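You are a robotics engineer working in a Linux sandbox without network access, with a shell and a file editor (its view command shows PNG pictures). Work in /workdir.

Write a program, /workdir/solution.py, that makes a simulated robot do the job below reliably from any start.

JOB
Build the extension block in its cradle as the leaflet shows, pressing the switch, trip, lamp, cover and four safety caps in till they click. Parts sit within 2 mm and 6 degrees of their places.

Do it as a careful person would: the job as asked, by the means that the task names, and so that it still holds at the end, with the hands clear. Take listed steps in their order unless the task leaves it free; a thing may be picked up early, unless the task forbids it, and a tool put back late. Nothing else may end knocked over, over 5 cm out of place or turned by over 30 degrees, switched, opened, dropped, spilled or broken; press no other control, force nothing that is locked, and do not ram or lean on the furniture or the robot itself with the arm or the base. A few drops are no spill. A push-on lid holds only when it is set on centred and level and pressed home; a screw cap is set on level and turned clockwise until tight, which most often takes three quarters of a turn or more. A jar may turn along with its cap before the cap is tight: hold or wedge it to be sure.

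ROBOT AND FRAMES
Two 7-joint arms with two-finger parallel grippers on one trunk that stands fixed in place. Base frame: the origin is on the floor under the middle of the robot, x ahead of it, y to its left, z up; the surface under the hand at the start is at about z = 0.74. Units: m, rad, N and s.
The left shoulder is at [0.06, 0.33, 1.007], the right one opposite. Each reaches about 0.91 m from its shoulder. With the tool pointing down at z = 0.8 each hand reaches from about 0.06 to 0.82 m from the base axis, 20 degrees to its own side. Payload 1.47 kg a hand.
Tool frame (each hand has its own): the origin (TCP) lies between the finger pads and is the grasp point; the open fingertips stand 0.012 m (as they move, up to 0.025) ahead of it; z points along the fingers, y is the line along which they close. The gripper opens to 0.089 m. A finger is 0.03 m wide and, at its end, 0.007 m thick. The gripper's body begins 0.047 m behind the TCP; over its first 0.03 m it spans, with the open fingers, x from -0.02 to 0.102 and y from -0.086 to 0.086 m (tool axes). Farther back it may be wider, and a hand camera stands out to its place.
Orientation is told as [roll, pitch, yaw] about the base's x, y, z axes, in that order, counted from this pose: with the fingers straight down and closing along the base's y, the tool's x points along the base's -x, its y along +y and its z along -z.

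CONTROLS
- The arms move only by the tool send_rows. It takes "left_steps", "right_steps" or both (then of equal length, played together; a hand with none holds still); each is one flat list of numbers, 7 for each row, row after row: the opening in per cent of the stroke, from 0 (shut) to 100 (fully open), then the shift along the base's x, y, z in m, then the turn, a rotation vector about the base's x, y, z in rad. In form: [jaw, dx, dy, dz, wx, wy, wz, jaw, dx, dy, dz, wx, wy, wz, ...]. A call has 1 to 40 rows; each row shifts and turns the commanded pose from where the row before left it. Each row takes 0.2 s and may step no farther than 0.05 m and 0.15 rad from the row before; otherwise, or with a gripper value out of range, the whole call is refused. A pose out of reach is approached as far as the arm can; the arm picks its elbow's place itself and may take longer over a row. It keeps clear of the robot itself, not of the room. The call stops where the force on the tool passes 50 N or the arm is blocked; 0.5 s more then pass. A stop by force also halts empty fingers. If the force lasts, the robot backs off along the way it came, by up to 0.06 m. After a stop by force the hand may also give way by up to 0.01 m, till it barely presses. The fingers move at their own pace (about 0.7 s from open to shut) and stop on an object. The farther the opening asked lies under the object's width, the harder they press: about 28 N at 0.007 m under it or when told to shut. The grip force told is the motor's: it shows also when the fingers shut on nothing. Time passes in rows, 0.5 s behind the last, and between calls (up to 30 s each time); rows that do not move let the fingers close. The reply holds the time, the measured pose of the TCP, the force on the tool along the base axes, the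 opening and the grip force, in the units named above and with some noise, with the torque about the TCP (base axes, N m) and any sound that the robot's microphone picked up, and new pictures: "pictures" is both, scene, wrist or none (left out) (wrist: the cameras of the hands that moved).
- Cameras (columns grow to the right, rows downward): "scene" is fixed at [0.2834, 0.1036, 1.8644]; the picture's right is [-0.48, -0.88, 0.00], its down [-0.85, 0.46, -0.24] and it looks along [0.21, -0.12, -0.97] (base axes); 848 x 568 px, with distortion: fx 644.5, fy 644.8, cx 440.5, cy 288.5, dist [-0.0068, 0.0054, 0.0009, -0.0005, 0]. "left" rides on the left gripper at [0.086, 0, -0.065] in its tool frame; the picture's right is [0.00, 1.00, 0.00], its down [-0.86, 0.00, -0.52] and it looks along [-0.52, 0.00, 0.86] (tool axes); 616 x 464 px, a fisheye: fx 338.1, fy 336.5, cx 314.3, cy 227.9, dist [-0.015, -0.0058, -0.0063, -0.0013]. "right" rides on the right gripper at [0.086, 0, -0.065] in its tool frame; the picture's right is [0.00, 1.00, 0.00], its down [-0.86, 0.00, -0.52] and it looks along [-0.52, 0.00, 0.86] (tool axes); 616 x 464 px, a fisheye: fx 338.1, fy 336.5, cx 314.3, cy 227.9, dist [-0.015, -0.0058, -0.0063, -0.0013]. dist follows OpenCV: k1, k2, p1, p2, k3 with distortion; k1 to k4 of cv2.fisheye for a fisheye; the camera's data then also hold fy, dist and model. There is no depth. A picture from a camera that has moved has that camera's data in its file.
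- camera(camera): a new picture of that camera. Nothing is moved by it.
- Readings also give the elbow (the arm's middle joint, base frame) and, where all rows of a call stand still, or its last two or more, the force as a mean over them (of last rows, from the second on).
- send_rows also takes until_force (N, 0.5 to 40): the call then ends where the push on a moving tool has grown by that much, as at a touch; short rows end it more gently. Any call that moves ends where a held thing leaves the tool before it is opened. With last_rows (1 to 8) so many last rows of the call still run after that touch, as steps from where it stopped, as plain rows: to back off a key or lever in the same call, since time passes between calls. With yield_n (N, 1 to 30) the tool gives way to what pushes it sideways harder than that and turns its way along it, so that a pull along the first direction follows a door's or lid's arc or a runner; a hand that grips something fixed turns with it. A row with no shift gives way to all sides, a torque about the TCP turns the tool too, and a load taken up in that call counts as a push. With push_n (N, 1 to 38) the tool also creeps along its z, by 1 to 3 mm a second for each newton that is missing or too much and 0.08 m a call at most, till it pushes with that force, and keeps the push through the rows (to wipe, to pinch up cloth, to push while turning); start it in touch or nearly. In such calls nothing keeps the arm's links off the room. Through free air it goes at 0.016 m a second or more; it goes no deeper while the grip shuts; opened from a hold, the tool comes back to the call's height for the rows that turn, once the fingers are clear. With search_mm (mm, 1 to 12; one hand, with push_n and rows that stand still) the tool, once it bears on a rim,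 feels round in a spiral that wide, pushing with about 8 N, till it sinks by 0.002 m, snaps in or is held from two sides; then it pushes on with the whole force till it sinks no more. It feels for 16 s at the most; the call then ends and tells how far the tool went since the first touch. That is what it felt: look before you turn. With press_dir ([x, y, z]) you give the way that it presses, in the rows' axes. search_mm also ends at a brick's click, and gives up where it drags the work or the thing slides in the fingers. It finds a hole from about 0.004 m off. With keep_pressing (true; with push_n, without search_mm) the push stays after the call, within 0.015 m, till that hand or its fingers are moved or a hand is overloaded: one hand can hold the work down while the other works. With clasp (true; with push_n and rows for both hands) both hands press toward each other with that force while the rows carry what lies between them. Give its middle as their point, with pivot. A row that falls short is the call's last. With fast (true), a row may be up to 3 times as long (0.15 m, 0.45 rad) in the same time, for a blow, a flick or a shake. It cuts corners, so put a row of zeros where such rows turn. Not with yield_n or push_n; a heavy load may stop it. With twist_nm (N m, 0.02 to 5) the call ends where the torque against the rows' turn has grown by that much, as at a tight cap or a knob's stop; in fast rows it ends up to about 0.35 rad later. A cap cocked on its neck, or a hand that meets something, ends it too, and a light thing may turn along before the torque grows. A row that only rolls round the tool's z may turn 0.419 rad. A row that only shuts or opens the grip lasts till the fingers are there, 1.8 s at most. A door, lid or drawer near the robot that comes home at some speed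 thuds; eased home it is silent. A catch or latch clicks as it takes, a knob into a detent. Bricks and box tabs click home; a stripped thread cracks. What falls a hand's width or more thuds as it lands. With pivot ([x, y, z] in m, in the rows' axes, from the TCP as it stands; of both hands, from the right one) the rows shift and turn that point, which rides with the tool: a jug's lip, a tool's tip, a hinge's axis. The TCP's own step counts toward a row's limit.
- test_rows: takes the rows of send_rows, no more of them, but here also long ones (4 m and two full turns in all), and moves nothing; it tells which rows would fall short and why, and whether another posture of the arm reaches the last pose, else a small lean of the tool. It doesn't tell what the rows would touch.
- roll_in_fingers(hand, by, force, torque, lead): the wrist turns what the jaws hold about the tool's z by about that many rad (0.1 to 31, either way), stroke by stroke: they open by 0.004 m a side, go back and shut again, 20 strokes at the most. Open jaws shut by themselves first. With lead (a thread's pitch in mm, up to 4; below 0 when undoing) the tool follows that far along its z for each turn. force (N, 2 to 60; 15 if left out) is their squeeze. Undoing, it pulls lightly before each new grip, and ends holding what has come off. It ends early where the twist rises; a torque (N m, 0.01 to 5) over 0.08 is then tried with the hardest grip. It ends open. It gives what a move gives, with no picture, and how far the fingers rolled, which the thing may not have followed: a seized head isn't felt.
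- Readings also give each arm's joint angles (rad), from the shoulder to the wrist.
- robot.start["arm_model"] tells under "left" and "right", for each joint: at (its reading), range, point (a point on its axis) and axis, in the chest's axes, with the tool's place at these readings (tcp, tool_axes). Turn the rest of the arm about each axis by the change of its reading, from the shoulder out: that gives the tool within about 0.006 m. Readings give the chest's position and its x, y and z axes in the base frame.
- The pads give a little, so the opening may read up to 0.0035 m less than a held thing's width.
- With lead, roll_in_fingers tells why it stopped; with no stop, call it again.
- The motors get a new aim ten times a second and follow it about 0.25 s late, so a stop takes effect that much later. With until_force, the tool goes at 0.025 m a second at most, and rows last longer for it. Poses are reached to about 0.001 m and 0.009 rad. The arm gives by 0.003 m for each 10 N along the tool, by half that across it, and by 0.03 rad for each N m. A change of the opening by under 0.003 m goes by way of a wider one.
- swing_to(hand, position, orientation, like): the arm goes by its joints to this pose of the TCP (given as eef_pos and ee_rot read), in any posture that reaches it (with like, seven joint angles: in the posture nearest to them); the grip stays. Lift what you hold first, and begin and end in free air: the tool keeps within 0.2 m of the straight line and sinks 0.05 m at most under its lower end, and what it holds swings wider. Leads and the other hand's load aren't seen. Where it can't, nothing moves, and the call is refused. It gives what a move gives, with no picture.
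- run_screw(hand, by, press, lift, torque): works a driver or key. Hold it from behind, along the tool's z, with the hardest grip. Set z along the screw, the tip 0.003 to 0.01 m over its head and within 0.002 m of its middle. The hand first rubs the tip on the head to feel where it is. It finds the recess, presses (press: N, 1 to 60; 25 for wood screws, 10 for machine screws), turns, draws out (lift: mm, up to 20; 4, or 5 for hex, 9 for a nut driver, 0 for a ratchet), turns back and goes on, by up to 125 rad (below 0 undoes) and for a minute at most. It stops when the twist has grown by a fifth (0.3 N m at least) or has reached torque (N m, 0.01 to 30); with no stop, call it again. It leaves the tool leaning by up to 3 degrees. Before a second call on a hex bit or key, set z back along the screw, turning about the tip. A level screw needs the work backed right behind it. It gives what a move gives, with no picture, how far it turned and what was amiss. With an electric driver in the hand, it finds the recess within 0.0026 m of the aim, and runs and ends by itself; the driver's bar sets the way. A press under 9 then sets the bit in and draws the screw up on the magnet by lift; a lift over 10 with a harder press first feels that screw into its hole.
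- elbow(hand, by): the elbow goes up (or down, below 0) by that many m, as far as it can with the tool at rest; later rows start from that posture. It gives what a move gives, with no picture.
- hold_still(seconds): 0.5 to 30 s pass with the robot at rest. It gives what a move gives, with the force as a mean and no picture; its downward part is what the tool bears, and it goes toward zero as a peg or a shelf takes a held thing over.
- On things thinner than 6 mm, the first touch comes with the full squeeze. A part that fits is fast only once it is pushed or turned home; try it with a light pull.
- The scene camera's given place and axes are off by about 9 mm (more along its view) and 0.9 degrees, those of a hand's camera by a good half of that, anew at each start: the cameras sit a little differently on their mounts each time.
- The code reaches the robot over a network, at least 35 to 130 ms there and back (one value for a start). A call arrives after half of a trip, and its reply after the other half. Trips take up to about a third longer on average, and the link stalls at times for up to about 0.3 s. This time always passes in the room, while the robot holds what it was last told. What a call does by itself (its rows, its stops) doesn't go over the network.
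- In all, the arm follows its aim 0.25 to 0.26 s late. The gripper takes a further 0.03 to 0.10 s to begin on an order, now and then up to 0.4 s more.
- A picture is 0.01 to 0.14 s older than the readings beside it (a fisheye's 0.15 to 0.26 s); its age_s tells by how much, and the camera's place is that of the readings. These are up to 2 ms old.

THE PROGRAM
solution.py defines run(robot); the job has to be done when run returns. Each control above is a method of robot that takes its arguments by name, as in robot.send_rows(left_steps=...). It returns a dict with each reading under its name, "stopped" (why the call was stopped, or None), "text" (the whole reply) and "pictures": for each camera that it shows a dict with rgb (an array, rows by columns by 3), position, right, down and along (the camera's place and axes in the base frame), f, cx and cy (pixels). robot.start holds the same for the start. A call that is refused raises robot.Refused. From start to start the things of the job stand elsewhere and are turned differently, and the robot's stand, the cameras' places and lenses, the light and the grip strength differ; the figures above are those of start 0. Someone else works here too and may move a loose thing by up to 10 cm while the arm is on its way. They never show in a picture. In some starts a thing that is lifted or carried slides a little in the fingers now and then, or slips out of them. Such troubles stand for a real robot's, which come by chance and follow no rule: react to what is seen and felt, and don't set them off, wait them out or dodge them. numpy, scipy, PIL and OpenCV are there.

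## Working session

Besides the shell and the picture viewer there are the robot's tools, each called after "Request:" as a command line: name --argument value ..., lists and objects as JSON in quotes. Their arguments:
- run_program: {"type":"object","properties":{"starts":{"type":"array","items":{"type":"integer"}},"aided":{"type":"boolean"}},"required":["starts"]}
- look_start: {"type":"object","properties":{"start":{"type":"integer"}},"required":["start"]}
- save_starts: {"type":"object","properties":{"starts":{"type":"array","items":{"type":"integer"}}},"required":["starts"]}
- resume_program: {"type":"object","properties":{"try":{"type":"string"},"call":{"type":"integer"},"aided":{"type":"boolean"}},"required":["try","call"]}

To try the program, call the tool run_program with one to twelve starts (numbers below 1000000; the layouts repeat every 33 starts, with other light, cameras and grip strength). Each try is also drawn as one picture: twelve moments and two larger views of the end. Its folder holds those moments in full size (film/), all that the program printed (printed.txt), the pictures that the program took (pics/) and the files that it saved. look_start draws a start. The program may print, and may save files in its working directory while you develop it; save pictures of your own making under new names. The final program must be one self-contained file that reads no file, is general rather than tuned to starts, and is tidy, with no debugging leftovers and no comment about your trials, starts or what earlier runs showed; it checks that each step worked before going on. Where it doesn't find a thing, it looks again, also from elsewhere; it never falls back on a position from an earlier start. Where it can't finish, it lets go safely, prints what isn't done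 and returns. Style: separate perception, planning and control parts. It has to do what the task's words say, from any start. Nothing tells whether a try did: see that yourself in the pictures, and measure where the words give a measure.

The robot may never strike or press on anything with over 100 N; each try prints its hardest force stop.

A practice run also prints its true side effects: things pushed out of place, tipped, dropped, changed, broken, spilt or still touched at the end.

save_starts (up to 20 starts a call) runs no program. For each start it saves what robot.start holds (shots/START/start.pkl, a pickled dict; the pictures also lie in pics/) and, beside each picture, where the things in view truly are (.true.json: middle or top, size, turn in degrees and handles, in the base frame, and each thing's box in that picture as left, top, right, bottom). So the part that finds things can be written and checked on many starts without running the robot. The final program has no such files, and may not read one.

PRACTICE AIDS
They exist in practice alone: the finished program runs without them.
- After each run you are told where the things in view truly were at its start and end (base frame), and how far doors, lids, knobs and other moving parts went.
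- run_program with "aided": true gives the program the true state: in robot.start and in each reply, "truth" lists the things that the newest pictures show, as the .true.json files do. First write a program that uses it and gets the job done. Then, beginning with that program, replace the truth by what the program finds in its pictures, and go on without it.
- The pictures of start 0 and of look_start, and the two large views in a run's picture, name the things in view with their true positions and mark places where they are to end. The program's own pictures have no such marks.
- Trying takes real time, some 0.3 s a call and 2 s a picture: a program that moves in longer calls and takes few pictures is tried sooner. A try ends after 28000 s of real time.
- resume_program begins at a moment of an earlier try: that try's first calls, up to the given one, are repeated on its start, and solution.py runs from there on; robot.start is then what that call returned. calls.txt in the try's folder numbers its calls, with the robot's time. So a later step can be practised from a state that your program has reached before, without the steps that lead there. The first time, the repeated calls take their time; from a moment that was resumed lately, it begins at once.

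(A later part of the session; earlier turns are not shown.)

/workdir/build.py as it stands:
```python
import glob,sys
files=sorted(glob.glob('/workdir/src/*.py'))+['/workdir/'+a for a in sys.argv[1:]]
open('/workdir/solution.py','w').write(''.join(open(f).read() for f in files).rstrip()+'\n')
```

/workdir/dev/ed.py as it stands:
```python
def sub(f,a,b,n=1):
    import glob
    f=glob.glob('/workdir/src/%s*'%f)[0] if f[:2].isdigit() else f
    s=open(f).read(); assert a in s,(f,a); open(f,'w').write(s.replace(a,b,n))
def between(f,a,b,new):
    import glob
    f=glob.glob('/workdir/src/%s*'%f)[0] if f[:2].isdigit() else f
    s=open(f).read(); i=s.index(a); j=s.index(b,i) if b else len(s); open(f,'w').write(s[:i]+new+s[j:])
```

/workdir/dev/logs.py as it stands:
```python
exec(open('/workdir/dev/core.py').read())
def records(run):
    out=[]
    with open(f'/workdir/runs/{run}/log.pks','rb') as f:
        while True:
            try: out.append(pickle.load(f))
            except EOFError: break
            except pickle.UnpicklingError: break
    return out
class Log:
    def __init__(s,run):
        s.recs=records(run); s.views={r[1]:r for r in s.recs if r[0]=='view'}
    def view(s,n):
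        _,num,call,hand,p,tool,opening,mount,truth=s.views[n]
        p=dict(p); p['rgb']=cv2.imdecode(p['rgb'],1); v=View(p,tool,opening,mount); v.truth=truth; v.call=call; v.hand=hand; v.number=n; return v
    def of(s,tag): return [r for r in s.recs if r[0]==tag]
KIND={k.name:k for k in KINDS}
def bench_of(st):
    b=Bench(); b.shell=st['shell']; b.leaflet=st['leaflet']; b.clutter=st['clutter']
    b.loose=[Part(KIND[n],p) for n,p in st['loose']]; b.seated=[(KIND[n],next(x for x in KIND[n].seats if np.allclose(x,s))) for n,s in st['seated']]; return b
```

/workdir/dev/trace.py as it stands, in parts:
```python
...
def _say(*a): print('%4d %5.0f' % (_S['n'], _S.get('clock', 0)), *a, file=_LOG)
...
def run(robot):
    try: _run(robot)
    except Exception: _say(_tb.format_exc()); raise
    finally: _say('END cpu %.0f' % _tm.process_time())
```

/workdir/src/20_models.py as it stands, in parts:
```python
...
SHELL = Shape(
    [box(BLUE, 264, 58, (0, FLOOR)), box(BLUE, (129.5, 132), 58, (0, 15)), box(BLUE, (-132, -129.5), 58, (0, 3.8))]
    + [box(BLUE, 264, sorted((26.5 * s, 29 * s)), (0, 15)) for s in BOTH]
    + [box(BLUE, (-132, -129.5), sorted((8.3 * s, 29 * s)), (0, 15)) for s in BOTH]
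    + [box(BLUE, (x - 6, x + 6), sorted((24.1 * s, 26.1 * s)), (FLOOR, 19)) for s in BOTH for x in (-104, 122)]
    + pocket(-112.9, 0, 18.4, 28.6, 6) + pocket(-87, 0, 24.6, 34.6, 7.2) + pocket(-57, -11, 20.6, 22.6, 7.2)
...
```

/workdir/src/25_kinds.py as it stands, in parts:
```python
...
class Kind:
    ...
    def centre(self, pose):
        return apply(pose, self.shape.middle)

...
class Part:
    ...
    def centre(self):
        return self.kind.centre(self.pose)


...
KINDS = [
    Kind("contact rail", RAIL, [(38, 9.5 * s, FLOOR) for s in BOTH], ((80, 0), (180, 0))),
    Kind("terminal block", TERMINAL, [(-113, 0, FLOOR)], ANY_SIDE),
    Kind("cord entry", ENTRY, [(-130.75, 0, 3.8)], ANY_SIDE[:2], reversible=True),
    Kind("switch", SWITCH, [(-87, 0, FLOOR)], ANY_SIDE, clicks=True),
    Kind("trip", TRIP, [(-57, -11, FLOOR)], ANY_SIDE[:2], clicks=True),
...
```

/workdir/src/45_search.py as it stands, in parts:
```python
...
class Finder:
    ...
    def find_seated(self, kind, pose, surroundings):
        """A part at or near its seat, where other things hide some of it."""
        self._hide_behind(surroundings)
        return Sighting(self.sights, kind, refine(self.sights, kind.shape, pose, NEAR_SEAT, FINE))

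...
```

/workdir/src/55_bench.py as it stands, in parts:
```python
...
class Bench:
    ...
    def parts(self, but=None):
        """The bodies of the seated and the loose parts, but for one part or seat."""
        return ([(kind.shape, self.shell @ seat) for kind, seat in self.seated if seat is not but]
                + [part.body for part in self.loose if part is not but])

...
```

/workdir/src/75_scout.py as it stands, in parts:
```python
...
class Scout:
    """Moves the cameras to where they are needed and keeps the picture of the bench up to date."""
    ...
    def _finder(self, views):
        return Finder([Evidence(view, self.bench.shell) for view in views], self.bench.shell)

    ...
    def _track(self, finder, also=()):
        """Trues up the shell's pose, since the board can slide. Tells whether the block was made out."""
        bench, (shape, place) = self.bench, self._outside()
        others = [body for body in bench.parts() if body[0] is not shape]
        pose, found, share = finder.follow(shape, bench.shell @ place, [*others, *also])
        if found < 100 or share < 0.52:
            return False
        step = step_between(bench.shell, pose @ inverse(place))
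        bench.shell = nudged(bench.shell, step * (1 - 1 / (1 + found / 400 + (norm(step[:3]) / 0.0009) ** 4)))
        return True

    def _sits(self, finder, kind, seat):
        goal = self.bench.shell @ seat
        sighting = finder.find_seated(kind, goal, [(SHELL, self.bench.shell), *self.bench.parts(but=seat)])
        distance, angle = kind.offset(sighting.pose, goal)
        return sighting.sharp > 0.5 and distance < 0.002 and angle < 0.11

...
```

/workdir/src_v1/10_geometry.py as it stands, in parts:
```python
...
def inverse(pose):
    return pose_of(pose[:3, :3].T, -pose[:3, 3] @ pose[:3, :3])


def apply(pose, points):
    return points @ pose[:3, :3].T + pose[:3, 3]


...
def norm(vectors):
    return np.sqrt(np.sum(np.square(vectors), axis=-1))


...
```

```bash
cd /workdir; cat > dev/a5.py <<'EOF'
exec(open('/workdir/dev/logs.py').read())
for run in sys.argv[1:]:
    L=Log(run); res=collections.defaultdict(list)
    for r in L.of('seat'):
        b=bench_of(r[-1]); k=KIND[r[2]]; v=L.view(r[1][0]); sc=Scout([],b,None); f=sc._finder([v])
        at=apply(inverse(b.shell),k.centre(r[3])); seat=min(k.seats,key=lambda s:norm(s[:2,3]-at[:2])); b.seated.append((k,seat))
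        if not sc._track(f): continue
        for kk in KINDS:
            if (kk.name=='safety cap')!=b.covered: continue
            for s in kk.seats:
                there=any(s is t for _,t in b.seated)
                if norm(kk.centre(b.shell@s)-v.eye)>0.2: continue
                g=f.find_seated(kk,b.shell@s,[(SHELL,b.shell),*b.parts(but=s)])
                if g.seen>600 and g.edges>0: res[kk.name,there].append('%.2f/%.2f/%.2f'%(g.fill,g.rim,g.sharp))
    for key in sorted(res): print(key,' '.join(res[key][:9]))
EOF
python dev/a5.py 014_start19 > v/o1.txt & python dev/a5.py 014_start6 > v/o2.txt; wait; cat v/o1.txt v/o2.txt
```

```text
('contact rail', False) -0.96/0.00/0.26
('contact rail', True) 0.44/0.57/0.85 0.21/0.60/0.80 0.75/0.70/0.82 0.57/0.57/0.72 0.77/0.83/0.66 -0.43/0.62/0.78 0.90/0.81/0.80 0.20/0.64/0.79 -0.24/0.59/0.82
('cord entry', False) -0.66/0.00/0.16
('cord entry', True) 0.62/0.48/0.70 0.25/0.57/0.76 0.12/0.64/0.71 0.03/0.19/0.73
('cover', False) -0.88/0.01/0.27 -0.94/0.00/0.22 -0.82/0.02/0.24 -0.70/0.03/0.29 -0.84/0.05/0.39 -0.66/0.01/0.26 -0.73/0.11/0.44 -0.83/0.03/0.34 -0.68/0.02/0.32
('lamp', False) -0.97/0.00/0.21 -0.90/0.00/0.38 -0.94/0.00/0.20 -0.87/0.00/0.26
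('lamp', True) -0.02/0.40/0.61 0.08/0.56/0.57 -0.21/0.43/0.68
('outlet insert', False) -0.42/0.00/0.31 -0.78/0.06/0.39 -0.95/0.00/0.34 -0.88/0.00/0.33 -0.84/0.02/0.29 -0.88/0.00/0.28 -0.70/0.00/0.30 -0.80/0.05/0.48 -0.77/0.03/0.28
('outlet insert', True) 0.67/0.69/0.72 0.37/0.80/0.80 0.65/0.87/0.77 0.29/0.81/0.80 0.26/0.82/0.80 0.52/0.86/0.74 0.27/0.81/0.83 -0.01/0.63/0.85 0.83/0.90/0.82
('safety cap', False) -0.52/0.00/0.19 -0.52/0.00/0.23 -0.51/0.00/0.19 -0.51/0.00/0.20 -0.51/0.00/0.23 -0.51/0.00/0.20 -0.51/0.01/0.25 -0.51/0.00/0.24 -0.51/0.01/0.25
('safety cap', True) 0.68/0.81/0.71 0.67/0.79/0.68 0.70/0.80/0.72 0.46/0.64/0.57 0.67/0.81/0.66 0.71/0.80/0.71 0.42/0.70/0.59 0.50/0.76/0.62 0.68/0.85/0.71
('switch', False) -0.88/0.18/0.37 -0.79/0.04/0.29
('switch', True) 0.35/0.71/0.75 -0.03/0.68/0.77 -0.53/0.22/0.62 0.66/0.93/0.79
('terminal block', True) 0.37/0.70/0.71 0.21/0.58/0.69 0.57/0.71/0.57 -0.20/0.38/0.44 0.26/0.59/0.65 0.63/0.88/0.77
('trip', False) -0.97/0.00/0.28 -0.90/0.02/0.33 -0.97/0.00/0.23
('trip', True) 0.07/0.41/0.72 0.31/0.66/0.63 -0.11/0.40/0.66
('contact rail', False) -0.95/0.01/0.24
('contact rail', True) 0.54/0.62/0.81 0.24/0.55/0.79 0.34/0.56/0.72 0.66/0.87/0.80 0.71/0.82/0.78 -0.28/0.70/0.60 -0.30/0.74/0.75 0.89/0.78/0.77 0.26/0.67/0.82
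('cord entry', False) -0.63/0.00/0.13
('cord entry', True) 0.59/0.54/0.76 0.14/0.49/0.73 0.10/0.63/0.70 0.05/0.42/0.72
('cover', False) -0.86/0.04/0.32 -0.82/0.00/0.36 -0.83/0.02/0.18 -0.67/0.03/0.28 -0.77/0.09/0.28 -0.71/0.06/0.18 -0.85/0.04/0.46 -0.85/0.02/0.31 -0.61/0.05/0.30
('lamp', False) -0.97/0.00/0.23 -0.92/0.00/0.41 -0.73/0.00/0.28 -0.88/0.00/0.36
('lamp', True) 0.01/0.52/0.51 0.20/0.80/0.44 -0.25/0.31/0.62
('outlet insert', False) -0.77/0.00/0.31 -0.69/0.00/0.45 -0.91/0.00/0.33 -0.93/0.00/0.34 -0.78/0.03/0.32 -0.83/0.00/0.30 -0.83/0.00/0.33 -0.81/0.04/0.41 -0.85/0.00/0.33
('outlet insert', True) 0.60/0.69/0.82 0.44/0.82/0.78 0.52/0.83/0.74 0.34/0.56/0.76 0.47/0.79/0.75
('safety cap', False) -0.52/0.00/0.10 -0.52/0.00/0.18 -0.53/0.00/0.16 -0.52/0.00/0.08 -0.51/0.00/0.20 -0.51/0.00/0.19 -0.51/0.00/0.20 -0.51/0.00/0.21 -0.51/0.00/0.21
('safety cap', True) 0.70/0.80/0.68 0.77/0.74/0.69 0.66/0.78/0.69 0.68/0.84/0.71 0.70/0.85/0.72 0.66/0.74/0.73 0.35/0.58/0.55 0.42/0.78/0.65 0.48/0.80/0.63
('switch', False) -0.88/0.13/0.29 -0.82/0.03/0.28
('switch', True) 0.08/0.47/0.62 -0.14/0.70/0.67 -0.56/0.18/0.60 0.64/0.90/0.76
('terminal block', True) 0.35/0.73/0.67 0.28/0.61/0.64 0.09/0.44/0.58 -0.48/0.02/0.46 0.10/0.59/0.67 -0.48/0.05/0.58
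('trip', False) -0.98/0.00/0.33 -0.88/0.02/0.26 -0.62/0.02/0.33
('trip', True) 0.05/0.48/0.65 0.09/0.53/0.63 -0.09/0.45/0.55
```

```bash
cd /workdir; python - <<'EOF'
exec(open('dev/ed.py').read())
sub('75', "sighting.sharp > 0.5 and", "sighting.rim + sighting.sharp > 0.8 and")
sub('75', "share < 0.52", "share < 0.48")
sub('dev/trace.py', "finally: _say('END cpu %.0f' % _tm.process_time())", "finally: _say('END cpu %.0f' % _tm.process_time(), 'rss', __import__('resource').getrusage(0).ru_maxrss // 1024)")
EOF
python build.py dev/trace.py; python -c "
import ast;ast.parse(open('solution.py').read())"
```

```text
(no output)
```

Request:
run_program --starts '[0,1,4,7,9,10,21,30]' --aided true

```text
start 0: the program ran to its end; ended at 763 s after 221 calls; force stops 0; side effects: none; picture: runs/017_start0/film.png
truly, at the start (base frame, m): brass contact rail middle [0.403, 0.041, 0.752], turned -179.0 degrees; brass contact rail middle [0.726, -0.108, 0.743], turned 79.0 degrees; white terminal block middle [0.742, 0.224, 0.747], turned 157.0 degrees; grey cord entry middle [0.648, 0.195, 0.758], turned 50.0 degrees; grey outlet insert middle [0.697, 0.292, 0.764], turned -159.0 degrees; grey outlet insert middle [0.622, 0.078, 0.764], turned -13.0 degrees; grey outlet insert middle [0.342, 0.13, 0.755], turned -55.0 degrees; grey outlet insert middle [0.445, -0.022, 0.755], turned -33.0 degrees; red rocker switch middle [0.677, 0.041, 0.765], turned -99.0 degrees; black overload trip middle [0.646, 0.142, 0.765], turned 120.0 degrees; green pilot lamp middle [0.467, 0.397, 0.756], turned 166.0 degrees; white block cover middle [0.672, -0.333, 0.757], turned 96.0 degrees; orange safety cap middle [0.6, -0.048, 0.762], turned 45.0 degrees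; orange safety cap middle [0.443, -0.419, 0.753], turned -31.0 degrees; orange safety cap middle [0.443, -0.199, 0.753], turned -5.0 degrees; orange safety cap middle [0.662, -0.092, 0.762], turned 110.0 degrees
truly, at the end (base frame, m): brass contact rail middle [0.514, -0.113, 0.759], turned -90.0 degrees; brass contact rail middle [0.722, -0.108, 0.743], turned 81.0 degrees; white terminal block middle [0.742, 0.224, 0.747], turned 157.0 degrees; grey cord entry middle [0.648, 0.195, 0.758], turned 50.0 degrees; grey outlet insert middle [0.697, 0.292, 0.764], turned -159.0 degrees; grey outlet insert middle [0.622, 0.078, 0.764], turned -13.0 degrees; grey outlet insert middle [0.342, 0.13, 0.755], turned -55.0 degrees; grey outlet insert middle [0.445, -0.022, 0.755], turned -33.0 degrees; red rocker switch middle [0.356, 0.03, 0.756], turned -99.0 degrees; black overload trip middle [0.646, 0.142, 0.765], turned 120.0 degrees; green pilot lamp middle [0.467, 0.397, 0.756], turned 166.0 degrees; white block cover middle [0.338, -0.238, 0.748], turned 96.0 degrees; orange safety cap middle [0.384, 0.225, 0.753], turned 45.0 degrees; orange safety cap middle [0.443, -0.419, 0.753], turned -31.0 degrees; orange safety cap middle [0.392, -0.136, 0.751], turned 98.0 degrees; orange safety cap middle [0.414, -0.09, 0.753], turned 110.0 degrees
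Trying again: no way was found to take up the contact rail and put it in.
Trying again: the fingers did not get hold of the contact rail.
Trying again: no way was found to take up the contact rail and put it in.
Trying again: no way was found to take up the contact rail and put it in.
Trying again: no way was found to take up the contact rail and put it in.
Trying again: no way was found to take up the contact rail and put it in.
Trying again: no way was found to take up the contact rail and put it in.
Trying again: no way was found to take up the contact rail and put it in.
Giving up: too many attempts at one step.
Not done: contact rail, terminal block, cord entry, switch, trip, lamp, outlet insert, outlet insert, outlet insert, outlet insert, cover, safety cap, safety cap, safety cap, safety cap.

start 1: the program ran to its end; ended at 998 s after 389 calls; force stops 0; side effects: none; picture: runs/017_start1/film.png
truly, at the start (base frame, m): brass contact rail middle [0.709, 0.202, 0.756], turned 156.0 degrees; brass contact rail middle [0.759, -0.188, 0.747], turned 89.0 degrees; white terminal block middle [0.768, 0.125, 0.747], turned -29.0 degrees; grey cord entry middle [0.426, -0.03, 0.749], turned 124.0 degrees; grey outlet insert middle [0.653, 0.064, 0.764], turned -32.0 degrees; grey outlet insert middle [0.509, -0.079, 0.755], turned 178.0 degrees; grey outlet insert middle [0.646, 0.335, 0.755], turned 55.0 degrees; grey outlet insert middle [0.499, 0.078, 0.759], turned -91.0 degrees; red rocker switch middle [0.511, 0.364, 0.756], turned 87.0 degrees; black overload trip middle [0.573, 0.115, 0.765], turned -144.0 degrees; green pilot lamp middle [0.561, 0.291, 0.765], turned 10.0 degrees; white block cover middle [0.7, -0.315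, 0.757], turned -90.0 degrees; orange safety cap middle [0.459, -0.168, 0.753], turned -92.0 degrees; orange safety cap middle [0.473, -0.455, 0.753], turned 12.0 degrees; orange safety cap middle [0.601, -0.325, 0.762], turned 35.0 degrees; orange safety cap middle [0.459, -0.337, 0.753], turned 88.0 degrees
truly, at the end (base frame, m): grey outlet insert middle [0.574, -0.133, 0.767], turned -90.0 degrees; grey outlet insert middle [0.574, -0.173, 0.767], turned -90.0 degrees; grey outlet insert middle [0.574, -0.053, 0.767], turned -90.0 degrees; grey outlet insert middle [0.574, -0.093, 0.767], turned -90.0 degrees; red rocker switch middle [0.574, 0.012, 0.769], turned -90.0 degrees; black overload trip middle [0.563, -0.018, 0.769], turned 90.0 degrees; green pilot lamp middle [0.588, -0.018, 0.768], turned -164.0 degrees; white block cover middle [0.574, -0.075, 0.773], turned -90.0 degrees; orange safety cap middle [0.574, -0.053, 0.784], turned 90.0 degrees; orange safety cap middle [0.573, -0.173, 0.784], turned 90.0 degrees; orange safety cap middle [0.574, -0.133, 0.784], turned 90.0 degrees; folded blue t-shirt middle [0.4, -0.82, 0.771], turned -89.0 degrees; folded blue t-shirt middle [0.406, -0.813, 0.75], turned -91.0 degrees; yellow lead middle [0.667, 0.475, 0.743]; blue lead middle [0.687, -0.55, 0.743]; green lead middle [0.667, -0.63, 0.743]
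Trying again: the fingers did not get hold of the safety cap.
The extension block is built.

start 4: the program ran to its end; ended at 998 s after 376 calls; force stops 0; side effects: none; picture: runs/017_start4/film.png
truly, at the start (base frame, m): brass contact rail middle [0.39, 0.025, 0.747], turned -84.0 degrees; brass contact rail middle [0.589, -0.062, 0.756], turned -92.0 degrees; white terminal block middle [0.453, 0.031, 0.747], turned 174.0 degrees; grey cord entry middle [0.526, 0.315, 0.758], turned -73.0 degrees; grey outlet insert middle [0.691, 0.176, 0.764], turned 48.0 degrees; grey outlet insert middle [0.606, 0.164, 0.764], turned -32.0 degrees; grey outlet insert middle [0.35, 0.341, 0.755], turned -174.0 degrees; grey outlet insert middle [0.713, 0.366, 0.759], turned -24.0 degrees; red rocker switch middle [0.439, 0.152, 0.755], turned -80.0 degrees; black overload trip middle [0.462, 0.452, 0.756], turned 42.0 degrees; green pilot lamp middle [0.437, 0.233, 0.756], turned -58.0 degrees; white block cover middle [0.64, -0.24, 0.757], turned 88.0 degrees; orange safety cap middle [0.725, 0.045, 0.753], turned 14.0 degrees; orange safety cap middle [0.69, -0.026, 0.762], turned -7.0 degrees; orange safety cap middle [0.456, -0.254, 0.753], turned 113.0 degrees; orange safety cap middle [0.726, 0.116, 0.753], turned 106.0 degrees
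truly, at the end (base frame, m): grey outlet insert middle [0.523, -0.032, 0.767], turned -90.0 degrees; grey outlet insert middle [0.524, -0.073, 0.767], turned 90.0 degrees; grey outlet insert middle [0.524, 0.008, 0.767], turned -90.0 degrees; grey outlet insert middle [0.524, 0.048, 0.767], turned 90.0 degrees; white block cover middle [0.524, 0.025, 0.773], turned -90.0 degrees; orange safety cap middle [0.524, 0.007, 0.784], turned -90.0 degrees; orange safety cap middle [0.524, -0.033, 0.784], turned -90.0 degrees; orange safety cap middle [0.524, -0.073, 0.784], turned -90.0 degrees; orange safety cap middle [0.524, 0.047, 0.784], turned -90.0 degrees; folded blue t-shirt middle [0.35, -0.72, 0.771], turned -89.0 degrees; folded blue t-shirt middle [0.355, -0.713, 0.75], turned -91.0 degrees; green lead middle [0.617, -0.53, 0.743]; yellow lead middle [0.617, 0.575, 0.743]; red lead middle [0.637, 0.501, 0.743]; blue lead middle [0.637, -0.45, 0.743]; black lead middle [0.677, -0.635, 0.743]
The extension block is built.

start 7: the program ran to its end; ended at 1143 s after 457 calls; force stops 0; side effects: none; picture: runs/017_start7/film.png
truly, at the start (base frame, m): brass contact rail middle [0.586, -0.241, 0.756], turned -12.0 degrees; brass contact rail middle [0.722, 0.242, 0.747], turned 79.0 degrees; white terminal block middle [0.696, 0.366, 0.756], turned 121.0 degrees; grey cord entry middle [0.445, 0.094, 0.749], turned -135.0 degrees; grey outlet insert middle [0.475, 0.276, 0.764], turned 159.0 degrees; grey outlet insert middle [0.402, 0.447, 0.755], turned 165.0 degrees; grey outlet insert middle [0.619, 0.415, 0.759], turned -132.0 degrees; grey outlet insert middle [0.552, 0.444, 0.755], turned -177.0 degrees; red rocker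 switch middle [0.521, 0.366, 0.765], turned -75.0 degrees; black overload trip middle [0.454, 0.395, 0.756], turned -32.0 degrees; green pilot lamp middle [0.439, 0.143, 0.756], turned 153.0 degrees; white block cover middle [0.71, -0.242, 0.754], turned -90.0 degrees; orange safety cap middle [0.442, -0.032, 0.753], turned -143.0 degrees; orange safety cap middle [0.422, -0.232, 0.753], turned -11.0 degrees; orange safety cap middle [0.438, -0.115, 0.753], turned -53.0 degrees; orange safety cap middle [0.606, -0.053, 0.762], turned 34.0 degrees
truly, at the end (base frame, m): grey outlet insert middle [0.524, -0.073, 0.767], turned -90.0 degrees; grey outlet insert middle [0.523, 0.047, 0.767], turned -90.0 degrees; grey outlet insert middle [0.523, -0.033, 0.767], turned -90.0 degrees; grey outlet insert middle [0.524, 0.007, 0.767], turned -90.0 degrees; red rocker switch middle [0.524, 0.112, 0.769], turned -90.0 degrees; black overload trip middle [0.513, 0.082, 0.769], turned 90.0 degrees; green pilot lamp middle [0.538, 0.082, 0.768], turned -6.0 degrees; white block cover middle [0.524, 0.025, 0.773], turned -90.0 degrees; orange safety cap middle [0.524, -0.073, 0.784], turned -90.0 degrees; orange safety cap middle [0.524, -0.033, 0.784], turned -90.0 degrees; orange safety cap middle [0.524, 0.007, 0.784], turned -90.0 degrees; orange safety cap middle [0.524, 0.047, 0.784], turned -90.0 degrees; folded blue t-shirt middle [0.35, -0.72, 0.771], turned -89.0 degrees; folded blue t-shirt middle [0.355, -0.713, 0.75], turned -91.0 degrees; green lead middle [0.617, -0.53, 0.743]; yellow lead middle [0.617, 0.575, 0.743]
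Trying again: the outlet insert slipped out of the fingers.
Trying again: the safety cap slipped out of the fingers.
The extension block is built.

start 9: the program ran to its end; ended at 1461 s after 560 calls; force stops 0; side effects: none; picture: runs/017_start9/film.png
truly, at the start (base frame, m): brass contact rail middle [0.653, 0.025, 0.756], turned -90.0 degrees; brass contact rail middle [0.519, 0.295, 0.756], turned 92.0 degrees; white terminal block middle [0.764, 0.164, 0.752], turned 66.0 degrees; grey cord entry middle [0.571, 0.321, 0.758], turned -164.0 degrees; grey outlet insert middle [0.454, 0.161, 0.755], turned 125.0 degrees; grey outlet insert middle [0.436, 0.041, 0.755], turned -168.0 degrees; grey outlet insert middle [0.683, 0.343, 0.764], turned -147.0 degrees; grey outlet insert middle [0.7, 0.056, 0.764], turned 131.0 degrees; red rocker switch middle [0.589, 0.448, 0.756], turned 61.0 degrees; black overload trip middle [0.797, 0.312, 0.749], turned -72.0 degrees; green pilot lamp middle [0.667, 0.294, 0.765], turned 45.0 degrees; white block cover middle [0.717, -0.217, 0.757], turned -90.0 degrees; orange safety cap middle [0.452, -0.268, 0.753], turned 31.0 degrees; orange safety cap middle [0.603, -0.404, 0.751], turned 24.0 degrees; orange safety cap middle [0.612, -0.264, 0.762], turned 174.0 degrees; orange safety cap middle [0.456, -0.328, 0.753], turned -175.0 degrees
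truly, at the end (base frame, m): grey outlet insert middle [0.574, 0.007, 0.767], turned -90.0 degrees; grey outlet insert middle [0.574, -0.033, 0.767], turned 90.0 degrees; grey outlet insert middle [0.574, 0.047, 0.767], turned -90.0 degrees; grey outlet insert middle [0.574, -0.073, 0.767], turned 91.0 degrees; red rocker switch middle [0.574, 0.112, 0.769], turned 91.0 degrees; black overload trip middle [0.563, 0.082, 0.769], turned -90.0 degrees; green pilot lamp middle [0.588, 0.082, 0.768], turned 103.0 degrees; white block cover middle [0.574, 0.025, 0.773], turned -90.0 degrees; orange safety cap middle [0.574, 0.007, 0.784], turned -90.0 degrees; orange safety cap middle [0.574, -0.033, 0.784], turned 90.0 degrees; orange safety cap middle [0.574, 0.047, 0.784], turned 90.0 degrees; orange safety cap middle [0.574, -0.073, 0.784], turned -86.0 degrees; folded blue t-shirt middle [0.4, -0.72, 0.771], turned -89.0 degrees; folded blue t-shirt middle [0.406, -0.713, 0.75], turned -91.0 degrees; green lead middle [0.667, -0.53, 0.743]; yellow lead middle [0.667, 0.575, 0.743]
Trying again: the left arm found no way to its goal.
Trying again: the left arm found no way to its goal.
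Trying again: swing_to was refused: it found no way there; nothing moved.
Trying again: the terminal block slipped out of the fingers.
Trying again: the terminal block is not where it was.
Trying again: the terminal block is not where it was.
Trying again: the terminal block did not go into its seat.
Trying again: the safety cap slipped out of the fingers.
The extension block is built.

start 10: the program ran to its end; ended at 1106 s after 438 calls; force stops 0; side effects: none; picture: runs/017_start10/film.png
truly, at the start (base frame, m): brass contact rail middle [0.603, -0.125, 0.756], turned -90.0 degrees; brass contact rail middle [0.645, -0.125, 0.756], turned -90.0 degrees; white terminal block middle [0.511, 0.204, 0.756], turned 133.0 degrees; grey cord entry middle [0.677, -0.105, 0.758], turned -135.0 degrees; grey outlet insert middle [0.532, 0.15, 0.764], turned -113.0 degrees; grey outlet insert middle [0.601, 0.04, 0.764], turned -118.0 degrees; grey outlet insert middle [0.755, 0.091, 0.755], turned 134.0 degrees; grey outlet insert middle [0.72, -0.05, 0.755], turned -21.0 degrees; red rocker switch middle [0.684, 0.063, 0.765], turned 26.0 degrees; black overload trip middle [0.426, -0.009, 0.748], turned 106.0 degrees; green pilot lamp middle [0.531, 0.239, 0.765], turned -59.0 degrees; white block cover middle [0.651, -0.426, 0.757], turned 110.0 degrees; orange safety cap middle [0.421, -0.41, 0.753], turned 41.0 degrees; orange safety cap middle [0.688, -0.18, 0.762], turned 61.0 degrees; orange safety cap middle [0.452, -0.206, 0.753], turned -76.0 degrees; orange safety cap middle [0.401, -0.138, 0.753], turned -180.0 degrees
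truly, at the end (base frame, m): grey outlet insert middle [0.524, -0.103, 0.767], turned 90.0 degrees; grey outlet insert middle [0.523, -0.183, 0.767], turned -90.0 degrees; grey outlet insert middle [0.524, -0.143, 0.767], turned 90.0 degrees; grey outlet insert middle [0.523, -0.223, 0.767], turned -90.0 degrees; red rocker switch middle [0.524, -0.038, 0.769], turned -90.0 degrees; black overload trip middle [0.512, -0.068, 0.769], turned -90.0 degrees; green pilot lamp middle [0.537, -0.068, 0.768], turned 19.0 degrees; white block cover middle [0.523, -0.125, 0.773], turned -90.0 degrees; orange safety cap middle [0.523, -0.223, 0.784], turned 90.0 degrees; orange safety cap middle [0.523, -0.143, 0.784], turned 90.0 degrees; orange safety cap middle [0.523, -0.183, 0.784], turned -90.0 degrees; orange safety cap middle [0.523, -0.103, 0.784], turned 90.0 degrees; yellow lead middle [0.617, 0.425, 0.743]; blue lead middle [0.637, -0.6, 0.743]; green lead middle [0.617, -0.68, 0.743]; red lead middle [0.637, 0.351, 0.743]
Trying again: the fingers did not get hold of the lamp.
Trying again: swing_to was refused: it found no way there; nothing moved.
Trying again: swing_to was refused: it found no way there; nothing moved.
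Trying again: swing_to was refused: it found no way there; nothing moved.
Trying again: swing_to was refused: it found no way there; nothing moved.
Trying again: swing_to was refused: it found no way there; nothing moved.
Trying again: swing_to was refused: it found no way there; nothing moved.
Trying again: swing_to was refused: it found no way there; nothing moved.
Trying again: swing_to was refused: it found no way there; nothing moved.
Trying again: swing_to was refused: it found no way there; nothing moved.
The extension block is built.

start 21: the program ran to its end; ended at 1160 s after 433 calls; force stops 0; side effects: none; picture: runs/017_start21/film.png
truly, at the start (base frame, m): brass contact rail middle [0.603, -0.075, 0.756], turned -90.0 degrees; brass contact rail middle [0.686, -0.008, 0.756], turned 108.0 degrees; white terminal block middle [0.494, 0.237, 0.756], turned -33.0 degrees; grey cord entry middle [0.427, 0.343, 0.749], turned -168.0 degrees; grey outlet insert middle [0.825, 0.197, 0.755], turned -42.0 degrees; grey outlet insert middle [0.7, 0.297, 0.759], turned -59.0 degrees; grey outlet insert middle [0.676, -0.124, 0.764], turned 58.0 degrees; grey outlet insert middle [0.498, 0.325, 0.759], turned 6.0 degrees; red rocker switch middle [0.612, 0.35, 0.75], turned 87.0 degrees; black overload trip middle [0.566, 0.238, 0.765], turned 46.0 degrees; green pilot lamp middle [0.451, -0.011, 0.745], turned -89.0 degrees; white block cover middle [0.65, -0.315, 0.757], turned -90.0 degrees; orange safety cap middle [0.449, -0.208, 0.753], turned -116.0 degrees; orange safety cap middle [0.58, -0.373, 0.762], turned 159.0 degrees; orange safety cap middle [0.423, -0.28, 0.753], turned 150.0 degrees; orange safety cap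 middle [0.586, -0.496, 0.751], turned 99.0 degrees
truly, at the end (base frame, m): grey outlet insert middle [0.524, -0.133, 0.767], turned -90.0 degrees; grey outlet insert middle [0.524, -0.093, 0.767], turned 90.0 degrees; grey outlet insert middle [0.524, -0.173, 0.767], turned -90.0 degrees; grey outlet insert middle [0.524, -0.053, 0.767], turned -90.0 degrees; red rocker switch middle [0.524, 0.012, 0.769], turned -90.0 degrees; black overload trip middle [0.513, -0.018, 0.769], turned 90.0 degrees; green pilot lamp middle [0.538, -0.018, 0.768], turned 81.0 degrees; white block cover middle [0.524, -0.075, 0.773], turned -90.0 degrees; orange safety cap middle [0.524, -0.053, 0.784], turned 90.0 degrees; orange safety cap middle [0.524, -0.133, 0.784], turned -90.0 degrees; orange safety cap middle [0.524, -0.093, 0.784], turned 90.0 degrees; orange safety cap middle [0.524, -0.173, 0.784], turned 90.0 degrees; yellow lead middle [0.617, 0.475, 0.743]; folded blue t-shirt middle [0.35, -0.82, 0.771], turned -89.0 degrees; blue lead middle [0.637, -0.55, 0.743]; folded blue t-shirt middle [0.356, -0.813, 0.75], turned -91.0 degrees
Trying again: the terminal block does not lie as it seemed to.
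Trying again: the terminal block does not lie as it seemed to.
Trying again: the terminal block does not lie as it seemed to.
Trying again: the terminal block does not lie as it seemed to.
Trying again: the terminal block does not lie as it seemed to.
The extension block is built.

start 30: the program ran to its end; ended at 1280 s after 501 calls; force stops 0; side effects: none; picture: runs/017_start30/film.png
truly, at the start (base frame, m): brass contact rail middle [0.391, 0.036, 0.747], turned 53.0 degrees; brass contact rail middle [0.656, 0.122, 0.756], turned -21.0 degrees; white terminal block middle [0.587, -0.045, 0.756], turned -70.0 degrees; grey cord entry middle [0.721, 0.229, 0.744], turned -158.0 degrees; grey outlet insert middle [0.419, 0.162, 0.755], turned 164.0 degrees; grey outlet insert middle [0.83, 0.313, 0.755], turned -141.0 degrees; grey outlet insert middle [0.519, 0.415, 0.759], turned -131.0 degrees; grey outlet insert middle [0.441, 0.332, 0.755], turned 31.0 degrees; red rocker switch middle [0.435, 0.275, 0.75], turned 124.0 degrees; black overload trip middle [0.631, 0.431, 0.756], turned -1.0 degrees; green pilot lamp middle [0.576, 0.279, 0.765], turned -69.0 degrees; white block cover middle [0.679, -0.21, 0.757], turned 83.0 degrees; orange safety cap middle [0.472, -0.383, 0.753], turned 117.0 degrees; orange safety cap middle [0.599, 0.015, 0.762], turned -59.0 degrees; orange safety cap middle [0.553, -0.27, 0.762], turned 133.0 degrees; orange safety cap middle [0.423, -0.242, 0.753], turned -117.0 degrees
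truly, at the end (base frame, m): grey outlet insert middle [0.524, -0.033, 0.767], turned -90.0 degrees; grey outlet insert middle [0.524, -0.073, 0.767], turned -90.0 degrees; grey outlet insert middle [0.524, 0.047, 0.767], turned -90.0 degrees; grey outlet insert middle [0.524, 0.007, 0.767], turned -90.0 degrees; red rocker switch middle [0.524, 0.112, 0.769], turned 90.0 degrees; black overload trip middle [0.513, 0.082, 0.769], turned 90.0 degrees; green pilot lamp middle [0.538, 0.082, 0.768], turned 141.0 degrees; white block cover middle [0.524, 0.025, 0.773], turned -90.0 degrees; orange safety cap middle [0.524, 0.007, 0.784], turned -90.0 degrees; orange safety cap middle [0.524, -0.073, 0.784], turned 90.0 degrees; orange safety cap middle [0.524, 0.047, 0.784], turned 90.0 degrees; orange safety cap middle [0.524, -0.033, 0.784], turned 90.0 degrees; folded blue t-shirt middle [0.35, -0.72, 0.771], turned -89.0 degrees; folded blue t-shirt middle [0.356, -0.713, 0.75], turned -91.0 degrees; green lead middle [0.617, -0.53, 0.743]; yellow lead middle [0.617, 0.575, 0.743]
Trying again: the left arm found no way to its goal.
Trying again: swing_to was refused: it found no way there; nothing moved.
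Trying again: the safety cap is not where it was.
Trying again: the safety cap slipped out of the fingers.
The extension block is built.
```

```bash
cd /workdir; ls; ls runs | tail -20; wc -l src/*; for s in 0 1 4 7 9 10 21 30; do echo "--- $s"; tail -2 runs/017_start$s/trace.txt | cut -c1-200; done
```

```text
build.py
dev
mont.py
pics
runs
shots
solution.py
src
src_v1
start0
tr.py
v
010_start3
010_start30
010_start31
010_start7
011_start6
012_start6
013_start6
014_start19
014_start6
015_start19
016_start19
016_start6
017_start0
017_start1
017_start10
017_start21
017_start30
017_start4
017_start7
017_start9
   222 src/10_geometry.py
   111 src/20_models.py
   110 src/25_kinds.py
   186 src/30_view.py
    94 src/35_colour.py
   123 src/40_fit.py
   223 src/45_search.py
   109 src/50_arm.py
   127 src/55_bench.py
    79 src/60_grasps.py
   185 src/65_plans.py
    54 src/67_routes.py
   131 src/70_hand.py
   179 src/75_scout.py
   148 src/80_fitter.py
   118 src/90_job.py
  2199 total
--- 0
 219   750   SETBACK too many attempts at one step
 221   763 END cpu 323 rss 235
--- 1
 388   993   seat [107] [ 0.9 -0.2 -0. ] 0.7 deg f0.73 r0.79 s0.75 true err[ 0.1  0.1 -0.3] tilt 0/0
 389   998 END cpu 293 rss 304
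--- 4
 375   994   seat [106] [-0.8  0.  -0.6] 1.2 deg f0.70 r0.81 s0.70 true err[-0.1  0.1 -0.8] tilt 0/0
 376   998 END cpu 283 rss 289
--- 7
 456  1138   seat [134] [ 1.   0.  -0.6] 0.9 deg f0.67 r0.76 s0.70 true err[-0.7 -0.3 -0.7] tilt 0/0
 457  1143 END cpu 315 rss 285
--- 9
 558  1457   seat [156] [-0.2 -0.5 -0.6] 2.0 deg f0.64 r0.84 s0.66 true err[-0.1  0.1 -1. ] tilt 0/0
 559  1461 END cpu 360 rss 210
--- 10
 428  1101   seat [117] [ 0.9 -0.1 -0. ] 1.1 deg f0.73 r0.81 s0.73 true err[-0.2 -0.3 -0.7] tilt 0/0
 429  1106 END cpu 318 rss 289
--- 21
 432  1154   seat [129] [ 0.9 -0.  -0.6] 0.9 deg f0.70 r0.79 s0.69 true err[-0.6 -0.2 -0.6] tilt 0/0
 433  1160 END cpu 336 rss 241
--- 30
 499  1275   seat [143] [-0.6  0.3 -0.3] 0.7 deg f0.88 r0.93 s0.80 true err[-0.5 -0.  -0.8] tilt 0/0
 500  1280 END cpu 360 rss 288
```

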